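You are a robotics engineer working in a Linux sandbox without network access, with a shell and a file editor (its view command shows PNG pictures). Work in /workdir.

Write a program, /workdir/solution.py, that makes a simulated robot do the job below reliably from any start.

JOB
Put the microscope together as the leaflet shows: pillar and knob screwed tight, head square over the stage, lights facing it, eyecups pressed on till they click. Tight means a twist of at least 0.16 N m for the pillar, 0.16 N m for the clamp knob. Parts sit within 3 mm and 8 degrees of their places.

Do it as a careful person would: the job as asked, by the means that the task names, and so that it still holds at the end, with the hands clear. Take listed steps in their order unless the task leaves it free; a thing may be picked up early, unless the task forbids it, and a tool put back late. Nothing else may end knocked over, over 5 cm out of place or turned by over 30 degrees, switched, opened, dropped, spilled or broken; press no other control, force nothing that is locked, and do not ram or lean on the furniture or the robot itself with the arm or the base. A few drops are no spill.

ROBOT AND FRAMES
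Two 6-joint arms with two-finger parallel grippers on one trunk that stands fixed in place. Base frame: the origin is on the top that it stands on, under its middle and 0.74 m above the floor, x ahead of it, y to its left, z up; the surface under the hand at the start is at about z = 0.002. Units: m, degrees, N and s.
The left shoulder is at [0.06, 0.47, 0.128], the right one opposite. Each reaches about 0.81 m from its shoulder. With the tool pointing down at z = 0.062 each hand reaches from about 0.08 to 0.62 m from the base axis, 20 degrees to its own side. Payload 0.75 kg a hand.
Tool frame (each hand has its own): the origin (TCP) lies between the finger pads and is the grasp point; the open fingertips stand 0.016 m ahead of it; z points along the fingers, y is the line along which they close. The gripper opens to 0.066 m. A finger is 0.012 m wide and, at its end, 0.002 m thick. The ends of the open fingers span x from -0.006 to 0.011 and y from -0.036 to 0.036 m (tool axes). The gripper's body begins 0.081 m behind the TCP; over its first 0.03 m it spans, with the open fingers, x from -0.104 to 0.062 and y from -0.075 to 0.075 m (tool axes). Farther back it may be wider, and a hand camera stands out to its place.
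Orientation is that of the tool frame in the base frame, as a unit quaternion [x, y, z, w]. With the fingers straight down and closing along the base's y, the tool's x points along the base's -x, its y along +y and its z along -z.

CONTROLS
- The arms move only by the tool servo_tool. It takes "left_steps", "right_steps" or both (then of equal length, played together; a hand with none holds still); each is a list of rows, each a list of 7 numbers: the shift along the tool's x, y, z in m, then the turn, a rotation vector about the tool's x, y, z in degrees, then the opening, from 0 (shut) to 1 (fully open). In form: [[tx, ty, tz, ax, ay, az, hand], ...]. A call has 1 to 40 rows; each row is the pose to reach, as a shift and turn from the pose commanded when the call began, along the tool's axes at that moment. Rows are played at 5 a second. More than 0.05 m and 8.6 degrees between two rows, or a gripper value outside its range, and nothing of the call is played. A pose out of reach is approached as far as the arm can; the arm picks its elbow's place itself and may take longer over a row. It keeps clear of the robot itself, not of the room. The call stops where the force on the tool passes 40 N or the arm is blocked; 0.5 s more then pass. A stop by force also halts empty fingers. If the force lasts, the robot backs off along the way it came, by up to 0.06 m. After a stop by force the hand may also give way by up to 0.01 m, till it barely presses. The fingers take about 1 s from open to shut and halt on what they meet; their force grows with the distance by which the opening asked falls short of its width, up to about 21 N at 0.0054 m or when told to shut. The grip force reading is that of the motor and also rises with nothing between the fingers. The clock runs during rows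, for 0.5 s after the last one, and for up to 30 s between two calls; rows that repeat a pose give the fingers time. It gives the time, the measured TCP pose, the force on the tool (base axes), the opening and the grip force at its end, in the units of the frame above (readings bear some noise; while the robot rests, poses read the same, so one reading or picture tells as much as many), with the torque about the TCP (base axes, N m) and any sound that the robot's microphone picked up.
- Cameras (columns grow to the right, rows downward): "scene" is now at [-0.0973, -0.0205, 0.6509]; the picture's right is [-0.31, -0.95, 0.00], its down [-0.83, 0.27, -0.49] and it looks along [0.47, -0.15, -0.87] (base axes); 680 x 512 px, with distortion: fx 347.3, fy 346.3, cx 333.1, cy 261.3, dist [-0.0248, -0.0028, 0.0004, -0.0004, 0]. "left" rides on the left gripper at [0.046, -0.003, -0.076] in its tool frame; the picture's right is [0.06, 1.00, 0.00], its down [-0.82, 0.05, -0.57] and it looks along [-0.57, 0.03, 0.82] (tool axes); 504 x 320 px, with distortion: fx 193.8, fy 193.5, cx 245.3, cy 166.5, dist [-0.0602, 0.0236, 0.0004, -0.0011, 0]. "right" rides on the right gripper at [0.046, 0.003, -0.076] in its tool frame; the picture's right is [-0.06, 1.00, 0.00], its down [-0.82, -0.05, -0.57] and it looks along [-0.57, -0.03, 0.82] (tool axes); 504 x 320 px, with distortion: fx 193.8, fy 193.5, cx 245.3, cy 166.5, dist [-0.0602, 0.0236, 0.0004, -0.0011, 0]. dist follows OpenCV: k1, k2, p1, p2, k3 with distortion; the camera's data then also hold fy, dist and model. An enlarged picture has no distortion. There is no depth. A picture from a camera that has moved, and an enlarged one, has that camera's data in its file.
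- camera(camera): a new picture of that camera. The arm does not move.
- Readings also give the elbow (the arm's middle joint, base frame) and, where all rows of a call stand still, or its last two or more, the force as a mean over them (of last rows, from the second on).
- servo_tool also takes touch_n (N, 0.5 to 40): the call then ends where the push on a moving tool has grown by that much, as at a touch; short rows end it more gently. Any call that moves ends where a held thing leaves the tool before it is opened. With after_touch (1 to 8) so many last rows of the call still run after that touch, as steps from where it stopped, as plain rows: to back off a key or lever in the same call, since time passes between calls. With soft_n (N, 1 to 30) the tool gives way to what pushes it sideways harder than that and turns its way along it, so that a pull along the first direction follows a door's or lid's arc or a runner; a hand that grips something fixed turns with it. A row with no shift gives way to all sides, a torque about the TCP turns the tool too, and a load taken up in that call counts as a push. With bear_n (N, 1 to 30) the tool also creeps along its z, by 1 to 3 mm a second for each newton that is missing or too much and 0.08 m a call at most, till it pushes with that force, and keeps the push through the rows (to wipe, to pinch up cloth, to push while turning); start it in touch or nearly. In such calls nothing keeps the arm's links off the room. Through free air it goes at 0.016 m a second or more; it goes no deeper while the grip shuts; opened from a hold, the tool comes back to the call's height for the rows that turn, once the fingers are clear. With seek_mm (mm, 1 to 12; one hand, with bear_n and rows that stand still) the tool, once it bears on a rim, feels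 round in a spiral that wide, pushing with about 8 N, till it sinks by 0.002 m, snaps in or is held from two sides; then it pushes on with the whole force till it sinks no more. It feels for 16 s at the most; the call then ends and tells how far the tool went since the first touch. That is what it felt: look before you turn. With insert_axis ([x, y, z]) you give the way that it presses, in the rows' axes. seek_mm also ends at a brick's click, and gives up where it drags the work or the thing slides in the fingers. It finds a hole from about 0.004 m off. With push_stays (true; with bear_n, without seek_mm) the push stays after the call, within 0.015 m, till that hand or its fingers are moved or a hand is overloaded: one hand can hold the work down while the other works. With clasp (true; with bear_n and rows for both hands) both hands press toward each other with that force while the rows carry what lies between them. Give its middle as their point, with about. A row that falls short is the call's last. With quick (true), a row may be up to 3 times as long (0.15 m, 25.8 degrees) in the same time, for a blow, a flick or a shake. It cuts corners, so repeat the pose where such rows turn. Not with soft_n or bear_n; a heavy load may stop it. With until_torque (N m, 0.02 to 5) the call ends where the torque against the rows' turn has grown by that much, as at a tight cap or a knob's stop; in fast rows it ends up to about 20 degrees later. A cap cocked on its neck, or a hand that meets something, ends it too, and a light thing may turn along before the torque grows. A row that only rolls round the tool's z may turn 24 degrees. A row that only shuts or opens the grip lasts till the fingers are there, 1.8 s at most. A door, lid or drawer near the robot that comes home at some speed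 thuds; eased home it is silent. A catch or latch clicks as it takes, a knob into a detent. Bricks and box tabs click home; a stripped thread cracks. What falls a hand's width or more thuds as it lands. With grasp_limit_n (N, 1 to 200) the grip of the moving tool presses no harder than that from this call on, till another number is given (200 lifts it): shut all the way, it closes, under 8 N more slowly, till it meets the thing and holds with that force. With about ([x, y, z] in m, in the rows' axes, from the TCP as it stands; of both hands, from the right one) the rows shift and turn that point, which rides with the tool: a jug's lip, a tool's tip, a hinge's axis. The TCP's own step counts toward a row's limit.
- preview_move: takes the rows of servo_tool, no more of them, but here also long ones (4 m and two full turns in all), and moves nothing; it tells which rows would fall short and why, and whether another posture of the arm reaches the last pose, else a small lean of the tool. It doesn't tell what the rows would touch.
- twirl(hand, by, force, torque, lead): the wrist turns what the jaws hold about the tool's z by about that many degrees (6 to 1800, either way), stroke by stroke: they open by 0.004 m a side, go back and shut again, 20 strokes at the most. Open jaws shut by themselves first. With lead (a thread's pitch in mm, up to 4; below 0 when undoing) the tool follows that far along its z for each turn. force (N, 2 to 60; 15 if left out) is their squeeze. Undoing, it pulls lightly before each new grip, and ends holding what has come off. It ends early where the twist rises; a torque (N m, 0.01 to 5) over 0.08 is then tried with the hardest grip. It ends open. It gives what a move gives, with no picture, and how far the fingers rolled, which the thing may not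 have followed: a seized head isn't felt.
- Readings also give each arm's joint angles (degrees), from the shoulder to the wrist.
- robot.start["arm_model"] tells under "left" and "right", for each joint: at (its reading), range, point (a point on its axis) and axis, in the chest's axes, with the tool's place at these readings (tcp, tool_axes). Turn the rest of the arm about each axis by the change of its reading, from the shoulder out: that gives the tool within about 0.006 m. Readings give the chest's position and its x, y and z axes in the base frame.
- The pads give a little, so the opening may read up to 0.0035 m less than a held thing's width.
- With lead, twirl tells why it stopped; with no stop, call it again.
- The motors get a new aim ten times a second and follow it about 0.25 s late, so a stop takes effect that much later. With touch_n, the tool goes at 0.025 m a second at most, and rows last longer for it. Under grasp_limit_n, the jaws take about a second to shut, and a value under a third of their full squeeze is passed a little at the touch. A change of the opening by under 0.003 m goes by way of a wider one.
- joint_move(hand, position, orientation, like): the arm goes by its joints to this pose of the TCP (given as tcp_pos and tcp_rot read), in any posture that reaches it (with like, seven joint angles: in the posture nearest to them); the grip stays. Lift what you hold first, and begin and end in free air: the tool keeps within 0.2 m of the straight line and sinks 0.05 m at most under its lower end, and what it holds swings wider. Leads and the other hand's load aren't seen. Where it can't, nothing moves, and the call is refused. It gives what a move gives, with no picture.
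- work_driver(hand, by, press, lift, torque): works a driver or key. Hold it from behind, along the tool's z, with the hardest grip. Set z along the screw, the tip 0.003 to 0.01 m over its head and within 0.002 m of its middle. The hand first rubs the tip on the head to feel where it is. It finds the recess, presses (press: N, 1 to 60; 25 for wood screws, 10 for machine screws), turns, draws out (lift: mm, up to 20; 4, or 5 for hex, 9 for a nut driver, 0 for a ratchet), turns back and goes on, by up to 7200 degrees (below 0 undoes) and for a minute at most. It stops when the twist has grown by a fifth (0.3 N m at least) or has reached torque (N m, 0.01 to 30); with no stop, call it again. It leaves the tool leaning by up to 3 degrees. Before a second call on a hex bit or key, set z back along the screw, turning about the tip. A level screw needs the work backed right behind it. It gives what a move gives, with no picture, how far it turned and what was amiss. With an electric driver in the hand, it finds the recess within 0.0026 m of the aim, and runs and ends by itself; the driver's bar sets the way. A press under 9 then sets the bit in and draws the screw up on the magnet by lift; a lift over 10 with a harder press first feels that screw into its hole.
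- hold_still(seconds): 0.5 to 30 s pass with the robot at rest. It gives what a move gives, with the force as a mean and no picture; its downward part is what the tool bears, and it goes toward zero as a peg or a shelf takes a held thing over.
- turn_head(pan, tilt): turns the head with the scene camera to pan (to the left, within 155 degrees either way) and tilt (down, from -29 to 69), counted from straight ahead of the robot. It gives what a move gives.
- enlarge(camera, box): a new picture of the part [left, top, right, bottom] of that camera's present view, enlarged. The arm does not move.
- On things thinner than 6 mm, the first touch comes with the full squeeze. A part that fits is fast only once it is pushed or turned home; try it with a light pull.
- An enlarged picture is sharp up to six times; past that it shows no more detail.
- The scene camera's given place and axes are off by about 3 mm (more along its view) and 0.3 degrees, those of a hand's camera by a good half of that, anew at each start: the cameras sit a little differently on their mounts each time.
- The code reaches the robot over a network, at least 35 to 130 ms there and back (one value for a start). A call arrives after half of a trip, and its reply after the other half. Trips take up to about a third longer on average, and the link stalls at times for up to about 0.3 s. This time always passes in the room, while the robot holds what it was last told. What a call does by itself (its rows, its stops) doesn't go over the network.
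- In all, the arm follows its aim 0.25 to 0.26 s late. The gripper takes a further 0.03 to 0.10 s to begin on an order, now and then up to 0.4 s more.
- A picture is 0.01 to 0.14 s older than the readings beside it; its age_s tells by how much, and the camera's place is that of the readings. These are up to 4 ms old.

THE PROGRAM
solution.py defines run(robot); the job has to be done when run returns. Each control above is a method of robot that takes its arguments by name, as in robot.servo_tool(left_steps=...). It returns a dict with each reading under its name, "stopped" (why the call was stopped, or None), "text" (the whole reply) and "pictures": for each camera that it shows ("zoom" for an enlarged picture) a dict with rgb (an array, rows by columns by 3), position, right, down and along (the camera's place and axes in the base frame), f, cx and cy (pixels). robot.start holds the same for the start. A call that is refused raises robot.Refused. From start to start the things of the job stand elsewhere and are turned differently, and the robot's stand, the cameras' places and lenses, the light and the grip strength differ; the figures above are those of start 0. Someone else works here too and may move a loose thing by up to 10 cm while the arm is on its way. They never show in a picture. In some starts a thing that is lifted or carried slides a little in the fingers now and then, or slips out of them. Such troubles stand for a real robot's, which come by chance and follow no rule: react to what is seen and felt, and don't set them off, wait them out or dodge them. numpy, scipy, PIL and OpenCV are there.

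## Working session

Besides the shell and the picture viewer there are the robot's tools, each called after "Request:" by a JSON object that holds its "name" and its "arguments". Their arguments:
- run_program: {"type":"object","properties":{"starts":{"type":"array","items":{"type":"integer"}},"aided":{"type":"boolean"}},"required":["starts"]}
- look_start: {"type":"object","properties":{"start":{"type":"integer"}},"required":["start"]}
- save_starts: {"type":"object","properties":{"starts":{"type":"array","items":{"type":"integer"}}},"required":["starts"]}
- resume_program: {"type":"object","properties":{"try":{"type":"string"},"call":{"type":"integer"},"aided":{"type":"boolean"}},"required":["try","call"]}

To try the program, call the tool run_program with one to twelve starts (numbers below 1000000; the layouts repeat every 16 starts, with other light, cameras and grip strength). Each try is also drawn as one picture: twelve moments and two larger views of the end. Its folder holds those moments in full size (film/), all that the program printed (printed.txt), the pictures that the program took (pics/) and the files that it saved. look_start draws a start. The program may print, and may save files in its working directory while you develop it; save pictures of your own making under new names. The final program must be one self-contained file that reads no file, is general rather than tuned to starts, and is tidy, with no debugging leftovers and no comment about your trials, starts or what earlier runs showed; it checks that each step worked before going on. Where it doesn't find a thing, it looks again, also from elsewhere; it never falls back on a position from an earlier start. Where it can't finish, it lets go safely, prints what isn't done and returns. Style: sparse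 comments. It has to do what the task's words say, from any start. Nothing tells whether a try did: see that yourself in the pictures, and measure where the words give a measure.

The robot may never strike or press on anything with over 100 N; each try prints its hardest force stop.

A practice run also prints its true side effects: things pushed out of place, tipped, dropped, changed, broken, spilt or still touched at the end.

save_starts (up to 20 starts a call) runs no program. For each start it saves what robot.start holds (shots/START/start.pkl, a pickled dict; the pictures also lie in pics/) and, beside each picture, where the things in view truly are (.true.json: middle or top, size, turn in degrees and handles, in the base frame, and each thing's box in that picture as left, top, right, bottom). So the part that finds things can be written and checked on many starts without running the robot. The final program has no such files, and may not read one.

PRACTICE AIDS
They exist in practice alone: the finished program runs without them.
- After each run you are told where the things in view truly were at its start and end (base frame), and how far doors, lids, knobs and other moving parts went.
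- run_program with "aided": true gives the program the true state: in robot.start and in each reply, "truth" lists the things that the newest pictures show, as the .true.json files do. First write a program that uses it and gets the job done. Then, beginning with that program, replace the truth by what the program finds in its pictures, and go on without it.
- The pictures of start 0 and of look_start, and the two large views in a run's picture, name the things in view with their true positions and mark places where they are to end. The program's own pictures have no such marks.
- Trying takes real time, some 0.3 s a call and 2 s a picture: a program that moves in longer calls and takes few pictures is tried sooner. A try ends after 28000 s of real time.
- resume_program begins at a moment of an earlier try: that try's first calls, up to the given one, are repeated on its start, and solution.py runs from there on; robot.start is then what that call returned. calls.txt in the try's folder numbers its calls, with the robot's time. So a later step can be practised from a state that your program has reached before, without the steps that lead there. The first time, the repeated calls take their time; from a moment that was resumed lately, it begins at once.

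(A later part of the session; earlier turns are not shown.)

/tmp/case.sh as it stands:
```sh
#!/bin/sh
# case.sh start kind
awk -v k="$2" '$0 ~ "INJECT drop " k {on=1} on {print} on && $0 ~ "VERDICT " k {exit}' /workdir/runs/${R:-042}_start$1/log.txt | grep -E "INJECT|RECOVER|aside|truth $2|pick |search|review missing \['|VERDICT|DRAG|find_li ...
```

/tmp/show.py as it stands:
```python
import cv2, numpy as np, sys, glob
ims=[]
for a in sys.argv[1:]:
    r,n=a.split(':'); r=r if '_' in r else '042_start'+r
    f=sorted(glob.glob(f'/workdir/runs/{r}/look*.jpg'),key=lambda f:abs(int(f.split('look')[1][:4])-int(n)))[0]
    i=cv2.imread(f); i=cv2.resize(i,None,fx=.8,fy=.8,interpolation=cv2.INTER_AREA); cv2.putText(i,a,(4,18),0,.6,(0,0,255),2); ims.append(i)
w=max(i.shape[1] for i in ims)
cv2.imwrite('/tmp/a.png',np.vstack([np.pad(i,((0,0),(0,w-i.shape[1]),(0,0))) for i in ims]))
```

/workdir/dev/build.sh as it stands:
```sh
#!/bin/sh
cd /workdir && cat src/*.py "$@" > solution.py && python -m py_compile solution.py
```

Request:
{"name": "run_program", "arguments": {"starts": [128,130,131,132,135,136,137,139], "aided": true}}

```text
start 128: the program ran to its end; ended at 404 s after 364 calls; force stops 0; side effects: none; picture: runs/043_start128/film.png
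truly, at the start (base frame, m): microscope base middle [0.345, -0.195, 0.019], turned -90.0 degrees; gooseneck light middle [0.256, -0.064, 0.011], turned 39.0 degrees; gooseneck light middle [0.307, -0.017, 0.015], turned 171.0 degrees; stage plate middle [0.093, -0.092, 0.004], turned 170.0 degrees; focus bracket middle [0.333, -0.456, 0.025], turned 123.0 degrees; microscope head middle [0.15, -0.322, 0.052], turned 162.0 degrees; eyepiece middle [0.456, -0.302, 0.022], turned 15.0 degrees; eyepiece middle [0.56, -0.412, 0.022], turned 26.0 degrees; pillar middle [0.299, -0.092, 0.076], turned -88.0 degrees; clamp knob middle [0.371, 0.036, 0.014], turned -83.0 degrees; eyecup middle [0.447, 0.041, 0.012], turned -33.0 degrees; eyecup middle [0.238, 0.095, 0.012], turned -125.0 degrees; peg rack middle [0.339, -0.04, 0.013], turned -93.0 degrees; earphone jack middle [0.308, 0.175, 0.016], turned -90.0 degrees; phone camera middle [0.354, 0.175, 0.016], turned -90.0 degrees; sim card middle [0.26, 0.187, 0.013], turned -90.0 degrees
truly, at the end (base frame, m): microscope base middle [0.345, -0.195, 0.019], turned -90.0 degrees; gooseneck light middle [0.256, -0.064, 0.011], turned 39.0 degrees; gooseneck light middle [0.307, -0.017, 0.015], turned 171.0 degrees; stage plate middle [0.093, -0.092, 0.004], turned 170.0 degrees; focus bracket middle [0.355, -0.439, 0.025], turned 165.0 degrees; microscope head middle [0.102, -0.196, 0.052], turned 0.0 degrees; eyepiece middle [0.121, 0.103, 0.02], turned -138.0 degrees; eyepiece middle [0.56, -0.412, 0.022], turned 26.0 degrees; pillar middle [0.299, -0.092, 0.076], turned -88.0 degrees; clamp knob middle [0.46, -0.412, 0.014], turned -38.0 degrees; eyecup middle [0.447, 0.041, 0.012], turned -33.0 degrees; eyecup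 middle [0.238, 0.095, 0.012], turned -125.0 degrees; keypad middle [0.308, 0.54, 0.015], turned -87.0 degrees; black patch lead middle [0.336, -0.635, 0.003]; torch module middle [0.26, 0.313, 0.016], turned -90.0 degrees; microphone middle [0.308, 0.315, 0.014], turned -90.0 degrees
bracket:ready/0/38s knob:ready/0/101s head:ready/0/134s

start 130: the program ran to its end; ended at 296 s after 242 calls; force stops 0; side effects: none; picture: runs/043_start130/film.png
truly, at the start (base frame, m): microscope base middle [0.252, -0.19, 0.019], turned -88.0 degrees; gooseneck light middle [0.39, 0.076, 0.009], turned 50.0 degrees; gooseneck light middle [0.49, 0.093, 0.009], turned -2.0 degrees; stage plate middle [0.253, 0.077, 0.006], turned -7.0 degrees; focus bracket middle [0.297, -0.471, 0.025], turned 73.0 degrees; microscope head middle [0.33, -0.36, 0.054], turned 20.0 degrees; eyepiece middle [0.415, -0.03, 0.022], turned 61.0 degrees; eyepiece middle [0.226, -0.362, 0.022], turned 126.0 degrees; pillar middle [0.347, 0.141, 0.076], turned 72.0 degrees; clamp knob middle [0.079, -0.234, 0.012], turned 140.0 degrees; eyecup middle [0.357, -0.075, 0.012], turned -84.0 degrees; eyecup middle [0.078, -0.164, 0.01], turned 20.0 degrees; leaflet middle [0.531, 0.42, 0.135], turned -90.0 degrees; back cover middle [0.352, 0.34, 0.008], turned -2.0 degrees; leaflet middle [0.518, -0.287, 0.135], turned -89.0 degrees; keypad middle [0.208, 0.54, 0.015], turned -87.0 degrees
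truly, at the end (base frame, m): microscope base middle [0.252, -0.19, 0.019], turned -88.0 degrees; gooseneck light middle [0.39, 0.076, 0.009], turned 50.0 degrees; gooseneck light middle [0.49, 0.093, 0.009], turned -2.0 degrees; stage plate middle [0.253, 0.077, 0.006], turned -7.0 degrees; focus bracket middle [0.252, -0.452, 0.025], turned 90.0 degrees; microscope head middle [0.266, -0.229, 0.073], turned 72.0 degrees; eyepiece middle [0.415, -0.03, 0.022], turned 61.0 degrees; eyepiece middle [0.226, -0.362, 0.022], turned 126.0 degrees; pillar middle [0.347, 0.141, 0.076], turned 72.0 degrees; clamp knob middle [0.141, 0.059, 0.014], turned -142.0 degrees; eyecup middle [0.357, -0.075, 0.012], turned -84.0 degrees; eyecup middle [0.078, -0.164, 0.01], turned 20.0 degrees; keypad middle [0.208, 0.54, 0.015], turned -87.0 degrees; black patch lead middle [0.236, -0.635, 0.003]; black banana plug middle [0.359, -0.613, 0.005], turned -90.0 degrees; earpiece middle [0.254, 0.311, 0.015], turned -90.0 degrees
bracket:ready/0/37s knob:ready/0/130s head:ready/0/41s

start 131: the program ran to its end; ended at 624 s after 548 calls; force stops 0; side effects: none; picture: runs/043_start131/film.png
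truly, at the start (base frame, m): microscope base middle [0.345, -0.174, 0.019], turned -92.0 degrees; gooseneck light middle [0.219, -0.364, 0.008], turned 165.0 degrees; gooseneck light middle [0.429, -0.028, 0.009], turned 99.0 degrees; stage plate middle [0.181, 0.063, 0.005], turned -176.0 degrees; focus bracket middle [0.429, -0.438, 0.025], turned -22.0 degrees; microscope head middle [0.314, -0.31, 0.054], turned -1.0 degrees; eyepiece middle [0.469, -0.317, 0.022], turned 40.0 degrees; eyepiece middle [0.404, -0.308, 0.022], turned -171.0 degrees; pillar middle [0.191, -0.194, 0.074], turned 172.0 degrees; clamp knob middle [0.501, -0.057, 0.014], turned 179.0 degrees; eyecup middle [0.491, -0.199, 0.012], turned -54.0 degrees; eyecup middle [0.433, 0.04, 0.012], turned 5.0 degrees; peg rack middle [0.335, -0.045, 0.013], turned -90.0 degrees; earphone jack middle [0.308, 0.175, 0.016], turned -90.0 degrees; phone camera middle [0.354, 0.175, 0.016], turned -90.0 degrees; sim card middle [0.26, 0.187, 0.013], turned -90.0 degrees
truly, at the end (base frame, m): microscope base middle [0.345, -0.174, 0.019], turned -92.0 degrees; gooseneck light middle [0.219, -0.364, 0.008], turned 165.0 degrees; gooseneck light middle [0.429, -0.028, 0.009], turned 99.0 degrees; stage plate middle [0.181, 0.063, 0.005], turned -176.0 degrees; focus bracket middle [0.426, -0.436, 0.025], turned -21.0 degrees; microscope head middle [0.338, -0.342, 0.054], turned 60.0 degrees; eyepiece middle [0.469, -0.317, 0.022], turned 40.0 degrees; eyepiece middle [0.405, -0.27, 0.017], turned 168.0 degrees; pillar middle [0.138, -0.105, 0.074], turned -173.0 degrees; clamp knob middle [0.379, -0.425, 0.017], turned -42.0 degrees; eyecup middle [0.491, -0.199, 0.012], turned -54.0 degrees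; eyecup middle [0.433, 0.04, 0.012], turned 5.0 degrees; keypad middle [0.308, 0.54, 0.015], turned -87.0 degrees; black patch lead middle [0.336, -0.635, 0.003]; torch module middle [0.26, 0.313, 0.016], turned -90.0 degrees; microphone middle [0.308, 0.315, 0.014], turned -90.0 degrees
bracket:ready/0/41s knob:FAILED/4/78s head:ready/2/389s

start 132: the program ran to its end; ended at 554 s after 406 calls; force stops 0; side effects: none; picture: runs/043_start132/film.png
truly, at the start (base frame, m): microscope base middle [0.216, -0.178, 0.018], turned -100.0 degrees; gooseneck light middle [0.415, -0.124, 0.01], turned -17.0 degrees; gooseneck light middle [0.198, -0.039, 0.008], turned -135.0 degrees; stage plate middle [0.378, -0.188, 0.006], turned 159.0 degrees; focus bracket middle [0.256, -0.45, 0.025], turned 131.0 degrees; microscope head middle [0.462, -0.332, 0.054], turned -131.0 degrees; eyepiece middle [0.183, -0.298, 0.02], turned 175.0 degrees; eyepiece middle [0.487, -0.458, 0.022], turned 96.0 degrees; pillar middle [0.493, -0.139, 0.076], turned -168.0 degrees; clamp knob middle [0.327, 0.038, 0.014], turned -30.0 degrees; eyecup middle [0.432, 0.112, 0.012], turned -119.0 degrees; eyecup middle [0.374, -0.11, 0.012], turned 0.0 degrees; keypad middle [0.308, 0.54, 0.015], turned -87.0 degrees; back cover middle [0.452, 0.34, 0.008], turned -2.0 degrees; earpiece middle [0.354, 0.311, 0.015], turned -90.0 degrees; leaflet middle [0.631, 0.42, 0.135], turned -90.0 degrees
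truly, at the end (base frame, m): microscope base middle [0.216, -0.178, 0.018], turned -100.0 degrees; gooseneck light middle [0.415, -0.124, 0.01], turned -17.0 degrees; gooseneck light middle [0.198, -0.039, 0.008], turned -135.0 degrees; stage plate middle [0.378, -0.188, 0.006], turned 159.0 degrees; focus bracket middle [0.342, -0.44, 0.025], turned -90.0 degrees; microscope head middle [0.439, -0.317, 0.054], turned 150.0 degrees; eyepiece middle [0.183, -0.298, 0.02], turned 175.0 degrees; eyepiece middle [0.487, -0.458, 0.022], turned 96.0 degrees; pillar middle [0.493, -0.139, 0.076], turned -168.0 degrees; clamp knob middle [0.264, 0.06, 0.014], turned 56.0 degrees; eyecup middle [0.432, 0.112, 0.012], turned -119.0 degrees; eyecup middle [0.374, -0.11, 0.012], turned 0.0 degrees; keypad middle [0.308, 0.54, 0.015], turned -87.0 degrees; black patch lead middle [0.336, -0.635, 0.003]; torch module middle [0.26, 0.313, 0.016], turned -90.0 degrees; earpiece middle [0.354, 0.311, 0.015], turned -90.0 degrees
bracket:ready/0/45s knob:ready/0/132s head:ready/2/284s

start 135: the program ran to its end; ended at 558 s after 440 calls; force stops 0; side effects: none; picture: runs/043_start135/film.png
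truly, at the start (base frame, m): microscope base middle [0.345, -0.195, 0.019], turned -90.0 degrees; gooseneck light middle [0.311, 0.098, 0.013], turned 177.0 degrees; gooseneck light middle [0.245, 0.191, 0.01], turned 38.0 degrees; stage plate middle [0.281, 0.099, 0.006], turned -105.0 degrees; focus bracket middle [0.385, -0.46, 0.025], turned 96.0 degrees; microscope head middle [0.301, -0.35, 0.054], turned -141.0 degrees; eyepiece middle [0.405, 0.034, 0.022], turned 10.0 degrees; eyepiece middle [0.491, -0.231, 0.022], turned -103.0 degrees; pillar middle [0.428, -0.085, 0.076], turned -117.0 degrees; clamp knob middle [0.135, 0.075, 0.012], turned 171.0 degrees; eyecup middle [0.466, -0.002, 0.012], turned -15.0 degrees; eyecup middle [0.395, 0.109, 0.011], turned 41.0 degrees; earphone jack middle [0.315, 0.206, 0.016], turned -93.0 degrees; phone camera middle [0.361, 0.204, 0.016], turned -93.0 degrees; peg rack middle [0.335, -0.045, 0.013], turned -90.0 degrees; sim card middle [0.268, 0.221, 0.013], turned -93.0 degrees
truly, at the end (base frame, m): microscope base middle [0.345, -0.195, 0.019], turned -90.0 degrees; gooseneck light middle [0.311, 0.098, 0.013], turned 177.0 degrees; gooseneck light middle [0.245, 0.191, 0.01], turned 38.0 degrees; stage plate middle [0.281, 0.099, 0.006], turned -105.0 degrees; focus bracket middle [0.366, -0.338, 0.025], turned 76.0 degrees; microscope head middle [0.143, -0.22, 0.052], turned -150.0 degrees; eyepiece middle [0.405, 0.034, 0.022], turned 10.0 degrees; eyepiece middle [0.491, -0.231, 0.022], turned -103.0 degrees; pillar middle [0.428, -0.085, 0.076], turned -117.0 degrees; clamp knob middle [0.313, -0.045, 0.028], turned 143.0 degrees; eyecup middle [0.466, -0.002, 0.012], turned -15.0 degrees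; eyecup middle [0.395, 0.109, 0.011], turned 41.0 degrees; keypad middle [0.308, 0.54, 0.015], turned -87.0 degrees; torch module middle [0.275, 0.346, 0.016], turned -93.0 degrees; black patch lead middle [0.336, -0.635, 0.003]; round loudspeaker middle [0.32, 0.3, 0.016], turned -93.0 degrees
bracket:FAILED/4/96s knob:FAILED/4/118s head:ready/0/206s

start 136: the program ran to its end; ended at 363 s after 319 calls; force stops 0; side effects: none; picture: runs/043_start136/film.png
truly, at the start (base frame, m): microscope base middle [0.295, -0.168, 0.019], turned 91.0 degrees; gooseneck light middle [0.483, -0.142, 0.009], turned -88.0 degrees; gooseneck light middle [0.169, 0.108, 0.007], turned 165.0 degrees; stage plate middle [0.322, 0.062, 0.006], turned -180.0 degrees; focus bracket middle [0.24, -0.337, 0.025], turned -79.0 degrees; microscope head middle [0.433, -0.312, 0.054], turned -5.0 degrees; eyepiece middle [0.424, -0.382, 0.022], turned 112.0 degrees; eyepiece middle [0.396, -0.479, 0.022], turned 2.0 degrees; pillar middle [0.235, 0.123, 0.017], turned -31.0 degrees; clamp knob middle [0.446, 0.014, 0.014], turned 63.0 degrees; eyecup middle [0.443, 0.123, 0.012], turned 8.0 degrees; eyecup middle [0.438, -0.194, 0.012], turned -143.0 degrees; peg rack middle [0.251, -0.039, 0.013], turned -97.0 degrees; phone camera middle [0.354, 0.176, 0.016], turned -90.0 degrees; small shield can middle [0.354, 0.218, 0.012], turned -90.0 degrees; earphone jack middle [0.307, 0.209, 0.009], turned -48.0 degrees
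truly, at the end (base frame, m): microscope base middle [0.295, -0.168, 0.019], turned 91.0 degrees; gooseneck light middle [0.483, -0.142, 0.009], turned -88.0 degrees; gooseneck light middle [0.169, 0.108, 0.007], turned 165.0 degrees; stage plate middle [0.322, 0.062, 0.006], turned -180.0 degrees; focus bracket middle [0.259, -0.285, 0.03], turned -35.0 degrees; microscope head middle [0.277, -0.442, 0.054], turned -120.0 degrees; eyepiece middle [0.424, -0.382, 0.022], turned 112.0 degrees; eyepiece middle [0.396, -0.479, 0.022], turned 2.0 degrees; pillar middle [0.235, 0.123, 0.017], turned -31.0 degrees; clamp knob middle [0.358, -0.061, 0.014], turned 76.0 degrees; eyecup middle [0.443, 0.123, 0.012], turned 8.0 degrees; eyecup middle [0.438, -0.194, 0.012], turned -143.0 degrees; black patch lead middle [0.336, -0.635, 0.003]; torch module middle [0.26, 0.314, 0.016], turned -90.0 degrees; earpiece middle [0.354, 0.312, 0.015], turned -90.0 degrees; round loudspeaker middle [0.308, 0.27, 0.016], turned -90.0 degrees
bracket:ready/0/46s knob:ready/0/33s head:ready/0/149s

start 137: the program ran to its end; ended at 385 s after 344 calls; force stops 0; side effects: none; picture: runs/043_start137/film.png
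truly, at the start (base frame, m): microscope base middle [0.31, -0.181, 0.019], turned -100.0 degrees; gooseneck light middle [0.216, 0.007, 0.009], turned -58.0 degrees; gooseneck light middle [0.5, -0.018, 0.01], turned -14.0 degrees; stage plate middle [0.131, 0.005, 0.004], turned -110.0 degrees; focus bracket middle [0.381, -0.435, 0.025], turned 75.0 degrees; microscope head middle [0.172, -0.342, 0.052], turned -20.0 degrees; eyepiece middle [0.22, -0.431, 0.022], turned -146.0 degrees; eyepiece middle [0.275, -0.34, 0.022], turned 31.0 degrees; pillar middle [0.458, 0.046, 0.076], turned 157.0 degrees; clamp knob middle [0.339, 0.044, 0.014], turned 161.0 degrees; eyecup middle [0.337, -0.307, 0.012], turned -101.0 degrees; eyecup middle [0.476, -0.304, 0.012], turned -156.0 degrees; keypad middle [0.308, 0.54, 0.015], turned -87.0 degrees; back cover middle [0.452, 0.34, 0.008], turned -2.0 degrees; leaflet middle [0.631, 0.42, 0.135], turned -90.0 degrees; earpiece middle [0.354, 0.311, 0.015], turned -90.0 degrees
truly, at the end (base frame, m): microscope base middle [0.31, -0.181, 0.019], turned -100.0 degrees; gooseneck light middle [0.216, 0.007, 0.009], turned -58.0 degrees; gooseneck light middle [0.5, -0.018, 0.01], turned -14.0 degrees; stage plate middle [0.131, 0.005, 0.004], turned -110.0 degrees; focus bracket middle [0.35, -0.252, 0.044], turned -113.0 degrees; microscope head middle [0.104, -0.163, 0.052], turned 30.0 degrees; eyepiece middle [0.254, -0.59, 0.015], turned 117.0 degrees; eyepiece middle [0.275, -0.34, 0.022], turned 31.0 degrees; pillar middle [0.458, 0.046, 0.076], turned 157.0 degrees; clamp knob middle [0.343, -0.401, 0.014], turned 20.0 degrees; eyecup middle [0.337, -0.307, 0.012], turned -101.0 degrees; eyecup middle [0.476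, -0.304, 0.012], turned -156.0 degrees; keypad middle [0.308, 0.54, 0.015], turned -87.0 degrees; torch module middle [0.26, 0.313, 0.016], turned -90.0 degrees; black patch lead middle [0.336, -0.635, 0.003]; earpiece middle [0.354, 0.311, 0.015], turned -90.0 degrees
bracket:ready/0/47s knob:ready/0/60s head:ready/0/184s

start 139: the program ran to its end; ended at 380 s after 322 calls; force stops 0; side effects: none; picture: runs/043_start139/film.png
truly, at the start (base frame, m): microscope base middle [0.35, -0.192, 0.019], turned -91.0 degrees; gooseneck light middle [0.465, 0.11, 0.009], turned 117.0 degrees; gooseneck light middle [0.159, 0.021, 0.008], turned 113.0 degrees; stage plate middle [0.14, 0.045, 0.004], turned -26.0 degrees; focus bracket middle [0.339, -0.513, 0.025], turned -160.0 degrees; microscope head middle [0.199, -0.35, 0.053], turned 164.0 degrees; eyepiece middle [0.491, -0.13, 0.022], turned 118.0 degrees; eyepiece middle [0.292, -0.324, 0.022], turned -132.0 degrees; pillar middle [0.28, 0.06, 0.076], turned -161.0 degrees; clamp knob middle [0.349, 0.044, 0.014], turned -135.0 degrees; eyecup middle [0.365, -0.331, 0.012], turned 27.0 degrees; eyecup middle [0.475, -0.026, 0.012], turned 84.0 degrees; phone camera middle [0.354, 0.175, 0.016], turned -90.0 degrees; earphone jack middle [0.308, 0.175, 0.016], turned -90.0 degrees; sim card middle [0.26, 0.187, 0.013], turned -90.0 degrees; small shield can middle [0.354, 0.217, 0.012], turned -90.0 degrees
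truly, at the end (base frame, m): microscope base middle [0.35, -0.192, 0.019], turned -91.0 degrees; gooseneck light middle [0.465, 0.11, 0.009], turned 117.0 degrees; gooseneck light middle [0.159, 0.021, 0.008], turned 113.0 degrees; stage plate middle [0.14, 0.045, 0.004], turned -26.0 degrees; focus bracket middle [0.408, -0.435, 0.025], turned -133.0 degrees; microscope head middle [0.119, -0.257, 0.052], turned -121.0 degrees; eyepiece middle [0.491, -0.13, 0.022], turned 118.0 degrees; eyepiece middle [0.292, -0.324, 0.022], turned -132.0 degrees; pillar middle [0.28, 0.06, 0.076], turned -161.0 degrees; clamp knob middle [0.476, -0.358, 0.014], turned -156.0 degrees; eyecup middle [0.365, -0.331, 0.012], turned 27.0 degrees; eyecup middle [0.475, -0.026, 0.012], turned 84.0 degrees; black patch lead middle [0.336, -0.635, 0.003]; torch module middle [0.26, 0.313, 0.016], turned -90.0 degrees; microphone middle [0.308, 0.315, 0.014], turned -90.0 degrees; earpiece middle [0.354, 0.311, 0.015], turned -90.0 degrees
bracket:ready/0/42s knob:ready/0/64s head:ready/0/150s
```

```bash
cd /workdir; export R=043 W=165; for c in "131 knob" "135 bracket" "135 knob" "132 head" "131 head"; do echo "== $c"; /tmp/case.sh $c | grep -v "injected drop" | grep -v "pick " | head -16; done
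```

```text
== 131 knob
[107 130s] INJECT drop knob [ 402.9 -336.7 123.8] lowest 112
[129 149s] find_lie turned knob 61 up [1.0, -0.04, -0.06] lowest 18.9
[129 149s] RECOVER Lost('the knob is not where it was') look:1711 < look:2401 < inspect:1679 < size_up:2173 < choose:2199 < choose:2495 < fill:2246 < run:2514
[148 166s] find_lie turned knob 65 up [1.0, -0.03, -0.07] lowest 18.5
[148 166s] RECOVER Lost('the knob is not where it was') look:1711 < look:2401 < inspect:1679 < size_up:2173 < choose:2199 < choose:2495 < fill:2246 < run:2514
[167 183s] find_lie turned knob 67 up [0.99, -0.12, -0.05] lowest 19.9
[167 183s] RECOVER Lost('the knob is not where it was') look:1711 < look:2401 < inspect:1679 < size_up:2173 < choose:2199 < choose:2495 < fill:2246 < run:2514
[186 199s] find_lie turned knob 59 up [0.99, 0.16, -0.05] lowest 19.0
[187 199s] truth knob est-true [-64.1 266.3 1.6] true [0.379, -0.425, 0.017] yaw -42.0 (est 84.9) tilt 62 (est 123.2) [-0.006, 0.04]
[187 199s] aside knob at [ 314.9 -158.7 18.6] up [0.79, 0.27, -0.55] none 
[187 199s] DRAG [ 314.9 -158.7 18.6]
[187 199s] RECOVER Lost('the knob cannot be taken') drag:1922 < fill:2251 < run:2514
[202 211s] VERDICT knob:FAILED/4/78s
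== 135 bracket
[51 68s] INJECT drop bracket [ 382.3 -236.2 176.7] lowest 154
[77 107s] RECOVER Lost('the bracket is not where it was') look:1711 < look:2401 < inspect:1679 < size_up:2173 < choose:2199 < choose:2495 < fill:2246 < run:2514
[96 134s] RECOVER Lost('the bracket is not where it was') look:1711 < look:2401 < inspect:1679 < size_up:2173 < choose:2199 < choose:2495 < fill:2246 < run:2514
[115 160s] RECOVER Lost('the bracket is not where it was') look:1711 < look:2401 < inspect:1679 < size_up:2173 < choose:2199 < choose:2495 < fill:2246 < run:2514
[130 167s] VERDICT bracket:FAILED/4/96s
== 135 knob
[150 204s] INJECT drop knob [322.1 -44.1 126.1] lowest 114
[172 225s] find_lie turned knob 42 up [0.81, 0.57, 0.15] lowest 13.6
[172 225s] RECOVER Lost('the knob is not where it was') look:1711 < look:2401 < inspect:1679 < size_up:2173 < choose:2199 < choose:2495 < fill:2246 < run:2514
[191 242s] find_lie turned knob 79 up [0.85, -0.32, 0.41] lowest 17.8
[192 242s] truth knob est-true [ -19.4 -155.6 5.2] true [0.313, -0.045, 0.028] yaw 143.0 (est 85.6) tilt 65 (est 66.7) [0.003, 0.052]
[192 242s] plan knob at [ 293.6 -200.6 33.2] cost 9.94 direct False right lean -52.5 depth 10.0 open 49 end [ 420. -480. 2.] 
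[198 254s] RECOVER Lost('the knob is not where it was') look:1711 < look:2401 < approach:1818 < pick:1829 < fill:2252 < run:2514
[218 274s] find_lie turned knob 55 up [0.9, -0.43, -0.04] lowest 17.9
[218 274s] RECOVER Lost('the knob is not where it was') look:1711 < look:2401 < inspect:1679 < size_up:2173 < choose:2199 < choose:2495 < fill:2246 < run:2514
[237 309s] find_lie turned knob 70 up [0.98, -0.19, -0.07] lowest 18.9
[238 309s] truth knob est-true [ -9.5 -135.7 0.2] true [0.313, -0.045, 0.028] yaw 143.0 (est -21.0) tilt 65 (est 76.8) [0.003, 0.052]
[238 309s] aside knob at [ 303.5 -180.7 28.2] up [0.91, -0.34, 0.23] right lean -45 depth 4.0 open 49 end [ 400. -420. 2.] up [0.0, -0.0, 1.0] 
[243 315s] RECOVER Lost('the knob is not where it was') look:1711 < look:2401 < approach:1818 < pick:1829 < fill:2252 < run:2514
[259 326s] VERDICT knob:FAILED/4/118s
== 132 head
[220 259s] INJECT drop head [ 341.6 -213. 143.4] lowest 91
[244 304s] RECOVER Lost('the head is not where it was') look:1711 < look:2401 < inspect:1679 < size_up:2173 < choose:2199 < choose:2495 < fill:2246 < run:2514
[265 332s] RECOVER Lost('the head is not where it was') look:1711 < look:2401 < inspect:1679 < size_up:2173 < choose:2199 < choose:2495 < fill:2246 < run:2514
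[282 344s] review missing ['head'] cpu 12
[311 437s] search missing [] cpu 67
[316 458s] aside bracket at [ 235.3 -268.3 39.8] up [-0.11, -0.22, 0.97] right lean 0.0 depth 10.0 open 48 end [ 298.5 -440. 2. ] up [-0.0, 0.0, 1.0] 
[355 493s] truth head est-true [-0.8 -2. -1.2] true [0.308, -0.259, 0.047] yaw -64.0 (est -64.8) tilt 62 (est 61.8) [-0.024, 0.118]
[355 493s] plan head at [ 307.2 -261. 45.8] cost 5.52 direct False right lean 37.5 depth 6.5 open 66 end [ 440. -320. 2.] 
[379 518s] truth head est-true [-1.2 -1.7 -0.7] true [0.441, -0.317, 0.063] yaw 150.0 (est -29.8) tilt 0 (est 0.2) [0.012, 0.115]
[390 527s] truth head est-true [-1.2 -1.5 -1.2] true [0.439, -0.317, 0.054] yaw 150.0 (est -30.1) tilt 0 (est 0.1) [0.002, 0.105]
[390 527s] plan head at [ 437.8 -318.5 52.8] cost 0.51 direct True right lean -15.0 depth 6.5 open 66 end [ 181.7 -173.6 107.8] 
[404 546s] VERDICT head:ready/2/284s
== 131 head
[215 229s] INJECT drop head [ 323.7 -261.1 118.7] lowest 67
[238 260s] truth head est-true [ 1.9 2.7 -2.9] true [0.371, -0.351, 0.03] yaw -3.0 (est -2.9) tilt 90 (est 90.8) [0.002, 0.057]
[238 260s] aside head at [ 372.9 -348.3 27.1] up [0.02, 1.0, -0.01] right lean 120 depth 8.0 open 65 end [ 100. -260. 105.] up [-0.0, -0.0, -1.0] 
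[259 283s] truth head est-true [ 0.5 3.6 -0.9] true [0.097, -0.264, 0.073] yaw -89.0 (est 90.6) tilt 179 (est 178.6) [0.021, 0.125]
[269 293s] truth head est-true [ 0.8 3.6 -0.6] true [0.099, -0.264, 0.052] yaw -89.0 (est 90.4) tilt 180 (est 179.3) [0.0, 0.103]
[269 293s] aside head at [ 99.8 -260.4 51.4] up [-0.01, 0.01, -1.0] right lean 165 depth 6.5 open 66 end [ 100. -119.3 105.4] up [0.01, -0.01, -1.0] cpu 5
[295 328s] truth head est-true [ 0.8 2.9 -3. ] true [0.1, -0.123, 0.068] yaw 34.0 (est -145.2) tilt 179 (est 179.4) [0.016, 0.12]
[306 341s] truth head est-true [-0.4 4. 0.9] true [0.099, -0.124, 0.052] yaw 34.0 (est -145.8) tilt 180 (est 179.4) [0.0, 0.103]
[306 341s] aside head at [ 98.6 -120. 52.9] up [0.01, -0.01, -1.0] right lean 135 depth 6.5 open 66 end [ 48.5 -260. 50. ] up [-1.0, -0.0, 0.0] 
[329 362s] truth head est-true [ 1.3 3.7 -0.4] true [0.099, -0.264, 0.061] yaw 56.0 (est -143.9) tilt 90 (est 90.3) [0.013, 0.109]
[340 373s] truth head est-true [ 2.2 2.7 -1.2] true [0.099, -0.264, 0.048] yaw -180.0 (est 175.8) tilt 90 (est 90.8) [0.0, 0.096]
[340 373s] plan head at [ 101.2 -261.3 46.8] cost 5.57 direct False right lean 45.0 depth 6.5 open 66 end [ 100. -180. 2.] 
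[340 373s] plan head at [ 101.2 -261.3 46.8] cost 5.57 direct False right lean 45.0 depth 6.5 open 66 end [ 100. -200. 2.] 
[340 373s] aside pillar at [ 191.6 -190.2 74.7] up [0.0, -0.01, 1.0] right lean 15.0 depth 13.0 open 46 end [ 140. -100. 2.] up [-0.0, 0.0, 1.0] 
[372 406s] plan head at [ 101.2 -261.3 46.8] cost 5.64 direct False right lean 45.0 depth 6.5 open 66 end [ 120. -260. 2.] 
[386 429s] > servo_tool {} F [-0.5, -0.2, -0.3] T w 0.0003 | stopped in row 18 (right hand): the held thing left the tool; the commanded pose is now the measured one
```

```bash
cd /workdir; python /tmp/show.py 043_start131:129 043_start131:186 043_start135:77 043_start135:191 043_start132:244; sed -n 1,139p src/f_scan.py; sed -n 178,205p src/f_scan.py
```

```text
# ---------------------------------------------------------------- finding parts

MAP_SCALE = 1100
DOWN = np.column_stack([-EY, -EX, -EZ])


def map_of(views, area, walls):
    """The views of one camera, joined as if it had looked straight down at the area (x0, x1, y0, y1)."""
    x0, x1, y0, y1 = area
    eye = views[0].eye
    size = int((y1 - y0) * MAP_SCALE), int((x1 - x0) * MAP_SCALE)
    top = View(np.zeros((size[1], size[0], 3), np.float32), eye[2] * MAP_SCALE,
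               vec(y1 - eye[1], x1 - eye[0]) * MAP_SCALE, Body(local=pose(DOWN, eye)))
    top.seen = np.zeros(size[::-1], bool)
    for view in views:
        H = view.K @ view.camera.T[:3, :3].T @ DOWN @ np.linalg.inv(top.K)
        rgb, seen = (cv2.warpPerspective(a, H, size, flags=cv2.INTER_LINEAR | cv2.WARP_INVERSE_MAP)
                     for a in (view.rgb, np.ones(view.rgb.shape[:2], np.float32)))
        seen = seen > 0.999
        top.rgb[seen] = rgb[seen]
        top.seen |= seen
    at, hidden = top.project(walls[walls[:, 2] < 0.7 * eye[2]]), np.zeros(size[::-1], np.uint8)
    hidden[tuple(at[top.shows(at)].astype(int).T[::-1])] = 1
    top.table = top.seen & (cv2.morphologyEx(hidden, cv2.MORPH_CLOSE, np.ones((25, 25))) == 0)
    return top


def edge_maps(top):
    """For each material and each of 16 directions, how well an edge of it shows near each pixel."""
    gx, gy = (cv2.Sobel(top.rgb, -1, *d) / 4 for d in ((1, 0), (0, 1)))
    xx, yy, xy = (np.sum(a * b, 2) for a, b in ((gx, gx), (gy, gy), (gx, gy)))
    slope = np.sqrt((xx + yy + np.hypot(xx - yy, 2 * xy)) / 2) * cv2.erode(top.seen.astype(np.uint8), np.ones((7, 7)))
    v, u = np.nonzero(slope > 0.04)
    turn = np.arctan2(2 * xy[v, u], (xx - yy)[v, u]) / 2
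    at, normal = np.column_stack([u, v]), np.column_stack([np.cos(turn), np.sin(turn)])
    pick = lambda a, k: a[tuple(np.clip(np.round(at + k * normal), 0, top.size - 1).astype(int).T[::-1])]
    ridge = slope[v, u] >= np.maximum(pick(slope, 1), pick(slope, -1))
    sides = pick(top.rgb, -2.3)[ridge], pick(top.rgb, 2.3)[ridge]
    v, u, turn = v[ridge], u[ridge], turn[ridge] * 8 / np.pi
    maps = np.zeros((ROBOT, 16) + slope.shape, np.uint8)
    for material in range(ROBOT):
        for flip in (0, 1):
            weight = edge_weight(sides[flip], sides[1 - flip], slope[v, u], np.full(len(v), material), np.full(len(v), NOTHING))
            for k in (-1, 0, 1):
                way = np.round(turn).astype(int) + k
                maps[material, (way + 8 * flip) % 16, v, u] = 255 * weight * ramp(np.abs(way - turn), 1.6, 0.7)
        for layer in maps[material]:
            layer[:] = np.maximum(cv2.dilate(layer, np.ones((3, 3))), cv2.dilate(layer, np.ones((7, 7))) // 4 * 3)
    return maps


def scan(top, maps, kind, ups, area, floor):
    """The likeliest poses of a part in the area, from laying its outline over the edge maps."""
    mesh, eye = MESHES[kind], top.eye
    step = 0.003 if mesh.radius < 0.05 else 0.004
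    x, y = np.meshgrid(np.arange(area[0], area[1], step), np.arange(area[2], area[3], step))
    u, v = np.clip(top.project(np.column_stack([x.ravel(), y.ravel(), 0 * x.ravel()])), 0, top.size - 1).astype(int).T
    spots = ((eye[1] - y) + 1j * (eye[0] - x)).ravel().astype(np.complex64)[top.table[v, u]]
    probe = View(np.empty((4000, 4000, 0)), top.f, vec(2000, 2000), top.camera)
    height, width = maps.shape[2:]
    band = np.round(np.abs(spots) / (0.25 * eye[2]) - 0.5)
    found = []
    for up in ups:
        still = kind in ROUND and abs(up[2]) == 1
        yaws = [0] if still else np.linspace(0, 360, int(np.clip(900 * mesh.radius, 24, 80)), endpoint=False)
        for b in np.unique(band):
            radius, here = (b + 0.5) * 0.25 * eye[2], spots[band == b]
            far, outward = np.abs(here), here / (np.abs(here) + 1e-9)
            turn = np.angle(here) * 8 / np.pi
            for yaw in yaws:
                body = Body(mesh, resting(kind, up, yaw, eye[:2] - (0, radius), floor))
                o = Outline(probe, body, spacing=3, most=120)
                k = np.flatnonzero(~o.faint)
                k = k[np.argsort(np.arange(len(k)) * 0.618 % 1)]
                points = apply(body.T, o.local[k]) - eye
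                offset = (-points[:, 1] - radius - 1j * points[:, 0]).astype(np.complex64)
                gain = (-top.f / points[:, 2]).astype(np.float32)
                way = np.arctan2(o.normal[k, 1], o.normal[k, 0]) * 8 / np.pi + 8 * (o.sides[0, k] > o.sides[1, k]) + 32.5
                material = o.sides[:, k].min(0)
                alive, total = np.arange(len(here)), np.zeros(len(here))
                for part, need in ((slice(0, 5), 0.25), (slice(5, 16), 0.35), (slice(16, None), 0.4)):
                    p = (far[alive, None] + offset[part]) * gain[part] * outward[alive, None]
                    u = np.clip(p.real + top.centre[0] + 0.5, 0, width - 1).astype(int)
                    v = np.clip(p.imag + top.centre[1] + 0.5, 0, height - 1).astype(int)
                    total[alive] += maps[material[part], (turn[alive, None] + way[part]).astype(int) & 15, v, u].sum(1)
                    alive = alive[total[alive] > need * 255 * min(part.stop or len(k), len(k))]
                for i in alive[np.argsort(-total[alive])[:40]]:
                    found.append((total[i] / 255 / len(k), up, yaw - turn[i] * 22.5, eye[:2] - (here[i].imag, here[i].real)))
    poses = []
    for _, up, yaw, at in sorted(found, key=lambda f: -f[0])[:1500]:
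        T = resting(kind, up, yaw, at, floor)
        if all(apart(kind, T, other) > 0.012 for other in poses):
            poses.append(T)
            if len(poses) == (24 if kind == 'light' else 8):
                break
    return poses


def apart(kind, A, B):
    """How far the farthest point of a part moves from one pose to the other."""
    points = MESHES[kind].points[::7]
    if kind in ROUND:
        points = points * EZ
    return float(np.linalg.norm(apply(A, points) - apply(B, points), axis=1).max())


def colour_share(view, body, others):
    """How much of the body's visible surface has its proper colour, and how much of it is in view."""
    points = apply(body.T, body.mesh.skin[::max(1, len(body.mesh.skin) // 300)])
    at = view.project(points)
    rays = view.rays(at)
    _, colour, _, who = cast(view.scene(body, others), view.eye, rays)
    mine = (who == 0) & view.shows(at)
    if not mine.any():
        return 0.0, 0.0
    return float(likeness(view.sample(at[None, mine])[0])[np.arange(mine.sum()), colour[mine]].mean()), float(mine.mean())


def quality(view, body, others):
    """From 0 to 1: how well the view bears out that the body is where it is thought to be."""
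    o = Outline(view, body, others, spacing=4)
    if len(o.at) < 12:
        return 0.0
    width = max(1.2, 0.4 * view.scale(body.middle) * MM)
    o.search(3 * width)
    found = ramp(o.match(width)[1] / np.where(o.faint, 0.4, 1), 0.1, 0.7)
    weight = np.where(o.faint, 0.3, 1)
    colours, visible = colour_share(view, body, others)
    return float(found @ weight / (weight.sum() + 2) * ramp(colours, 0.3, 0.85) * ramp(visible, -0.5, 0.6))


def lying_doubt(body):
    """What is known of a part's pose from its lying on the table, or on something low."""
    if abs(body.T[2, 2]) < 0.97:
        along = unit(body.T[:3, 2] * (1, 1, 0) + 1e-6)
        return doubt((6, 6, 2), (25, 6, 20), np.column_stack([along, np.cross(EZ, along), EZ]))
    return doubt((6, 6, 0.7), (1.5, 1.5, 0.3) if body.kind in ROUND else (0.3, 0.3, 20))
    if a.kind == b.kind and np.mean(cKDTree(view.project(its)).query(view.project(mine))[0] < 2) > 0.6:
        return True
    return np.mean(cKDTree(its).query(mine)[0] < 0.004) > (0.3 if a.kind == b.kind else {'light': 0.5, 'plate': 0.6}.get(a.kind, 0.3))


def find_lie(part, known, views, others):
    """Tries the poses that look much like the part's own: a light's head turned aside, a squat part tipped over."""
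    if part.kind == 'light':
        poses = [part.T @ pose(rot(EZ, turn)) for turn in (45, -45, 90, -90, 135, -135, 180)]
    else:
        poses = [resting(part.kind, up, yaw, part.middle, lowest(part))
                 for up in [EZ] + FALLEN[part.kind] for yaw in range(0, 360, 360 if abs(up[2]) == 1 else 45)]
    best = (-1.0, None)
    for k, T in enumerate([part.T] + poses):
        part.T = T
        fit(views, [part], {part: known if part.kind == 'light' else lying_doubt(part)}, others, (8, 5, 3, 1.5), most=100)
        scores = sorted(quality(view, part, others) for view in views)[-2:]
        best = max(best, (np.mean(scores) + 0.04 * (k == 0) + 20 * min(lowest(part) + 0.002, 0), part.local), key=lambda b: b[0])
        if best[0] > 0.9 and part.kind == 'light':
            break
    part.local = best[1]


def lowest(body):
    return apply(body.T, body.mesh.points)[:, 2].min()
```

View /tmp/a.png

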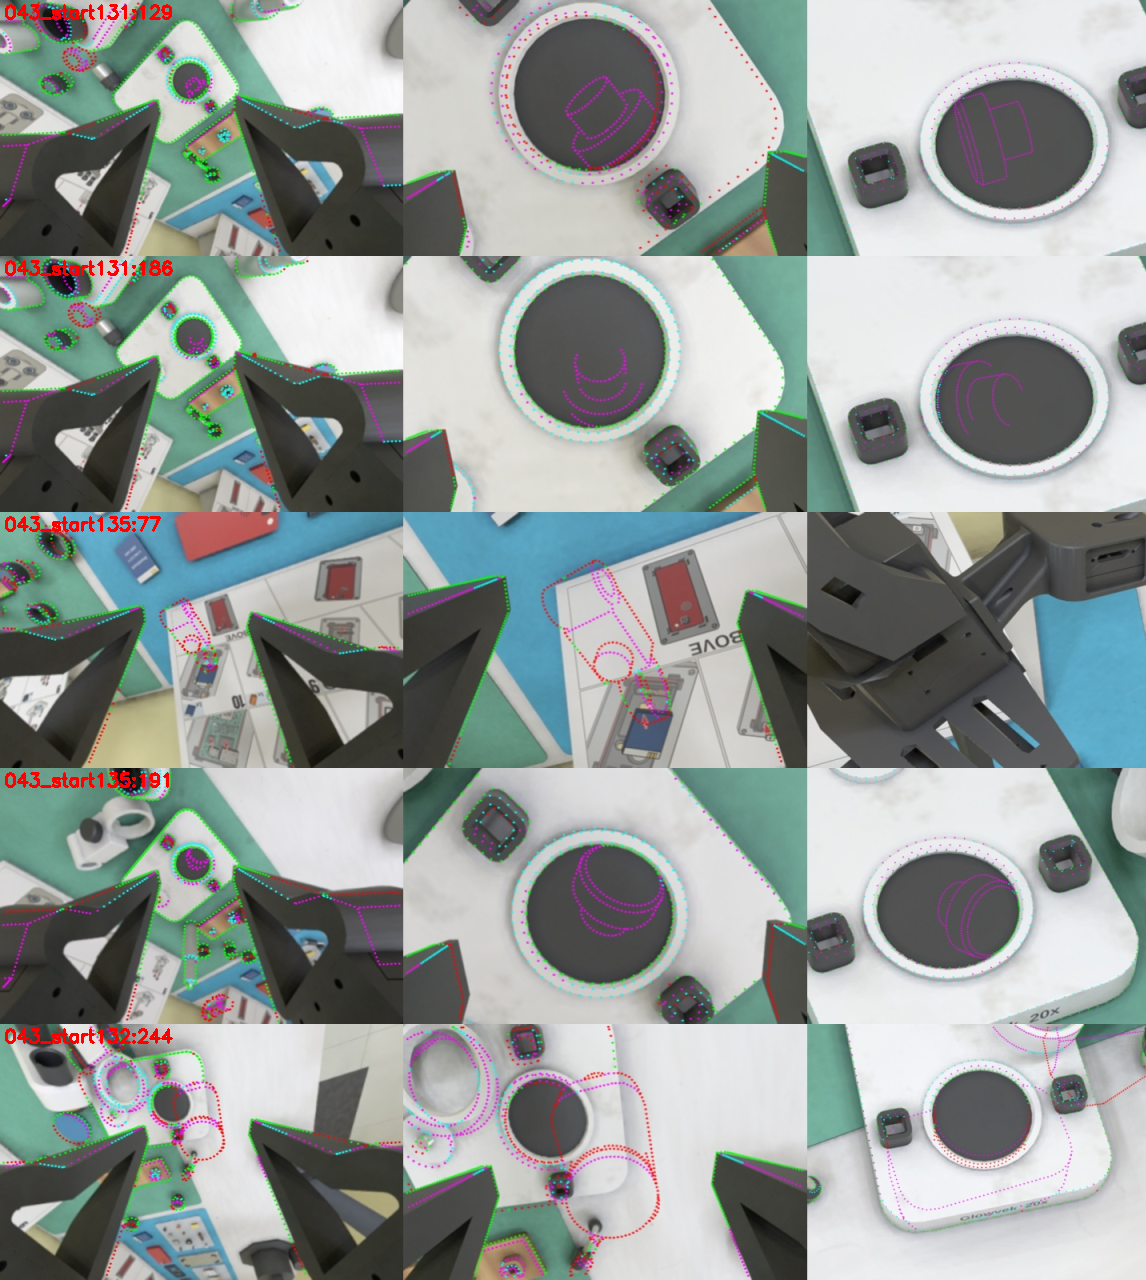

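```bash
cd /workdir; dev/build.sh; cat dev/t_review.py; ls runs/043_start135/recover_* runs/043_start131/recover_* runs/043_start132/recover_* | xargs -n1 basename | tr '\n' ' '
```

```text
exec(open('/workdir/dev/off.py').read())
import re
def charts(run):
    ns=names(run); return [ns[i:i+10] for i,x in enumerate(ns) if x.endswith('scene') and len(ns[i+1:i+10])==9 and all(y.endswith('zoom') for y in ns[i+1:i+10])]
def cases(run):
    k=0; pend=None; out=[]; rec=None
    for l in open(f'/workdir/runs/{run}/log.txt'):
        m=re.match(r'\[(\d+) \d+s\] (\w+)',l)
        if not m: continue
        if m[2]=='INJECT' and 'drop' in l: pend=l.split()[4]
        if m[2]=='RECOVER':
            rec=int(m[1])
            if 'left the tool' in l: pend='real'
        if m[2] in('survey','review'):
            if pend and rec: out.append((pend,rec,k))
            k+=1; pend=rec=None
    return out
if __name__=='__main__':
  ims=[]
  for run in sys.argv[2:]:
    C=charts(run)
    for kind,rec,k in cases(run):
        f=glob.glob(f'/workdir/runs/{run}/recover_{rec}.pkl')
        if not f or k>=len(C) or kind not in os.environ.get("K",kind): continue
        b=load(f'{run}/recover_{rec}.pkl'); b.refuted=[]; target=None
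        for arm in b.arms.values():
            if arm.held: target=arm.held; arm.held=None; b.forget(target)
            T=pointing_down(arm.side,PARK[arm.side]); arm.note(T,arm.joints(T))
        views=[view_of(pic(run,x),b.scene,b.scene.white) for x in C[k]]
        b.chart=lambda: views; t0=time.time(); before=[p.kind for p in b.missing]; old={p:p.T for p in b.parts}; b.review()
        top=map_of(views,SIGHT,b.walls); others=b.parts+b.robot_bodies()
        new=[p for p in b.parts if p not in old or apart(p.kind,p.T,old[p])>0.012]
        print(run,rec,kind,f'{time.time()-t0:.0f}s','missing',[p.kind for p in b.missing],' | '.join(f'{p.kind} q{quality(top,p,others):.2f} {(p.middle*1000).round()} up {p.T[2,:3].round(2)} low {lowest(p)*1000:.0f}' for p in new),flush=True)
        u,v=np.clip(top.project(target.middle),90,top.size-90).astype(int)
        im=cv2.resize(draw(top,new,others,k=2)[2*(v-90):2*(v+90),2*(u-90):2*(u+90)],(260,260),interpolation=cv2.INTER_AREA)
        cv2.putText(im,f'{run[9:]} {rec} {target.kind}'+' MISS'*(target in b.missing),(3,14),0,0.45,(255,255,0),1); ims.append(im)
  while len(ims)%6: ims.append(0*ims[0])
  cv2.imwrite(sys.argv[1],np.vstack([np.hstack(ims[i:i+6]) for i in range(0,len(ims),6)])[...,::-1])
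recover_109.pkl recover_129.pkl recover_148.pkl recover_167.pkl recover_187.pkl recover_217.pkl recover_35.pkl recover_386.pkl recover_413.pkl recover_222.pkl recover_244.pkl recover_265.pkl recover_36.pkl recover_85.pkl recover_115.pkl recover_152.pkl recover_172.pkl recover_198.pkl recover_21.pkl recover_218.pkl recover_243.pkl recover_274.pkl recover_53.pkl recover_77.pkl recover_96.pkl 
```

```bash
cd /workdir; (python dev/t_review.py /tmp/r1.png 043_start128 043_start130 043_start131 043_start132 > /tmp/r1.txt 2>&1 &  python dev/t_review.py /tmp/r2.png 043_start135 043_start136 043_start137 043_start139 > /tmp/r2.txt 2>&1; wait); cat /tmp/r1.txt /tmp/r2.txt | sed -E 's/ +/ /g; s/043_start//' | cut -c1-200; python -c "
import cv2,numpy as np
cv2.imwrite('/tmp/a.png',np.vstack([cv2.imread(f'/tmp/r{i}.png') for i in (1,2)]))"
```

```text
128 36 bracket 21s missing [] bracket q0.92 [ 353. -445. 23.] up [-0. -0. 1.] low 1
128 115 knob 5s missing [] knob q0.92 [ 465. -333. 18.] up [ 0.99 -0.16 0.02] low 1
128 234 head 14s missing [] head q0.90 [ 136. -315. 26.] up [-0.01 1. -0.02] low -2
130 34 bracket 20s missing [] bracket q0.92 [ 250. -452. 23.] up [-0. -0. 1.] low 1
130 77 knob 4s missing [] knob q0.93 [ 319. -139. 33.] up [-0. -0. -1.] low 21
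130 207 head 15s missing [] head q0.93 [ 263. -229. 72.] up [-0. -0. 1.] low 21
131 35 bracket 18s missing [] bracket q0.86 [ 427. -430. 23.] up [ 0. -0. 1.] low 1
131 109 knob 4s missing [] knob q0.55 [ 308. -156. 37.] up [ 1. 0.01 -0.06] low 20
131 217 head 15s missing [] head q0.85 [ 374. -349. 26.] up [ 0.02 1. -0.02] low -2 | eyepiece q0.66 [ 392. -241. 36.] up [ 0.98 -0.12 0.15] low 21
131 386 real 13s missing [] head q0.92 [ 116. -252. 26.] up [-0.01 1. -0.03] low -2
132 36 bracket 19s missing [] bracket q0.93 [ 260. -235. 43.] up [-0. 0. 1.] low 21
132 85 knob 4s missing [] knob q0.88 [ 331. -140. 13.] up [-0. -0.01 1. ] low 1
132 222 head 31s missing [] bracket q0.86 [ 231. -265. 48.] up [-0.11 -0.25 0.96] low 8 | head q0.51 [ 139. -151. 73.] up [-0. -0. -1.] low 21
135 53 bracket 20s missing [] bracket q0.55 [594. 243. 34.] up [-0.99 -0.02 0.15] low 3
135 152 knob 5s missing [] knob q0.55 [ 304. -181. 37.] up [ 1. 0.01 -0.06] low 20
135 274 head 32s missing [] bracket q0.90 [ 363. -338. 23.] up [ 0. -0. 1.] low 1 | head q0.91 [ 250. -368. 26.] up [ 0.02 1. -0.02] low -2
136 34 bracket 24s missing [] bracket q0.92 [ 261. -282. 31.] up [-0.16 0.26 0.95] low 2
136 130 knob 4s missing [] knob q0.93 [362. -59. 13.] up [0. 0.01 1. ] low 1
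136 180 head 15s missing [] head q0.92 [ 463. -278. 27.] up [ 0.01 1. -0.01] low -1
137 34 bracket 21s missing [] bracket q0.95 [ 346. -250. 43.] up [ 0. -0. 1.] low 21
137 91 knob 4s missing [] knob q0.64 [350. -89. 17.] up [ 0.98 -0.17 -0.09] low -1
137 173 head 17s missing [] head q0.97 [ 188. -358. 24.] up [0.04 1. 0. ] low -5 | eyepiece q0.90 [ 250. -587. 15.] up [ 1. 0.03 -0.01] low 1
139 34 bracket 19s missing [] bracket q0.97 [ 412. -438. 23.] up [-0. -0. 1.] low 1
139 111 knob 3s missing [] knob q0.84 [ 428. -344. 16.] up [0.85 0.1 0.52] low 1
139 196 head 13s missing [] head q0.93 [225. -83. 29.] up [-0. 1. 0.02] low 1
```

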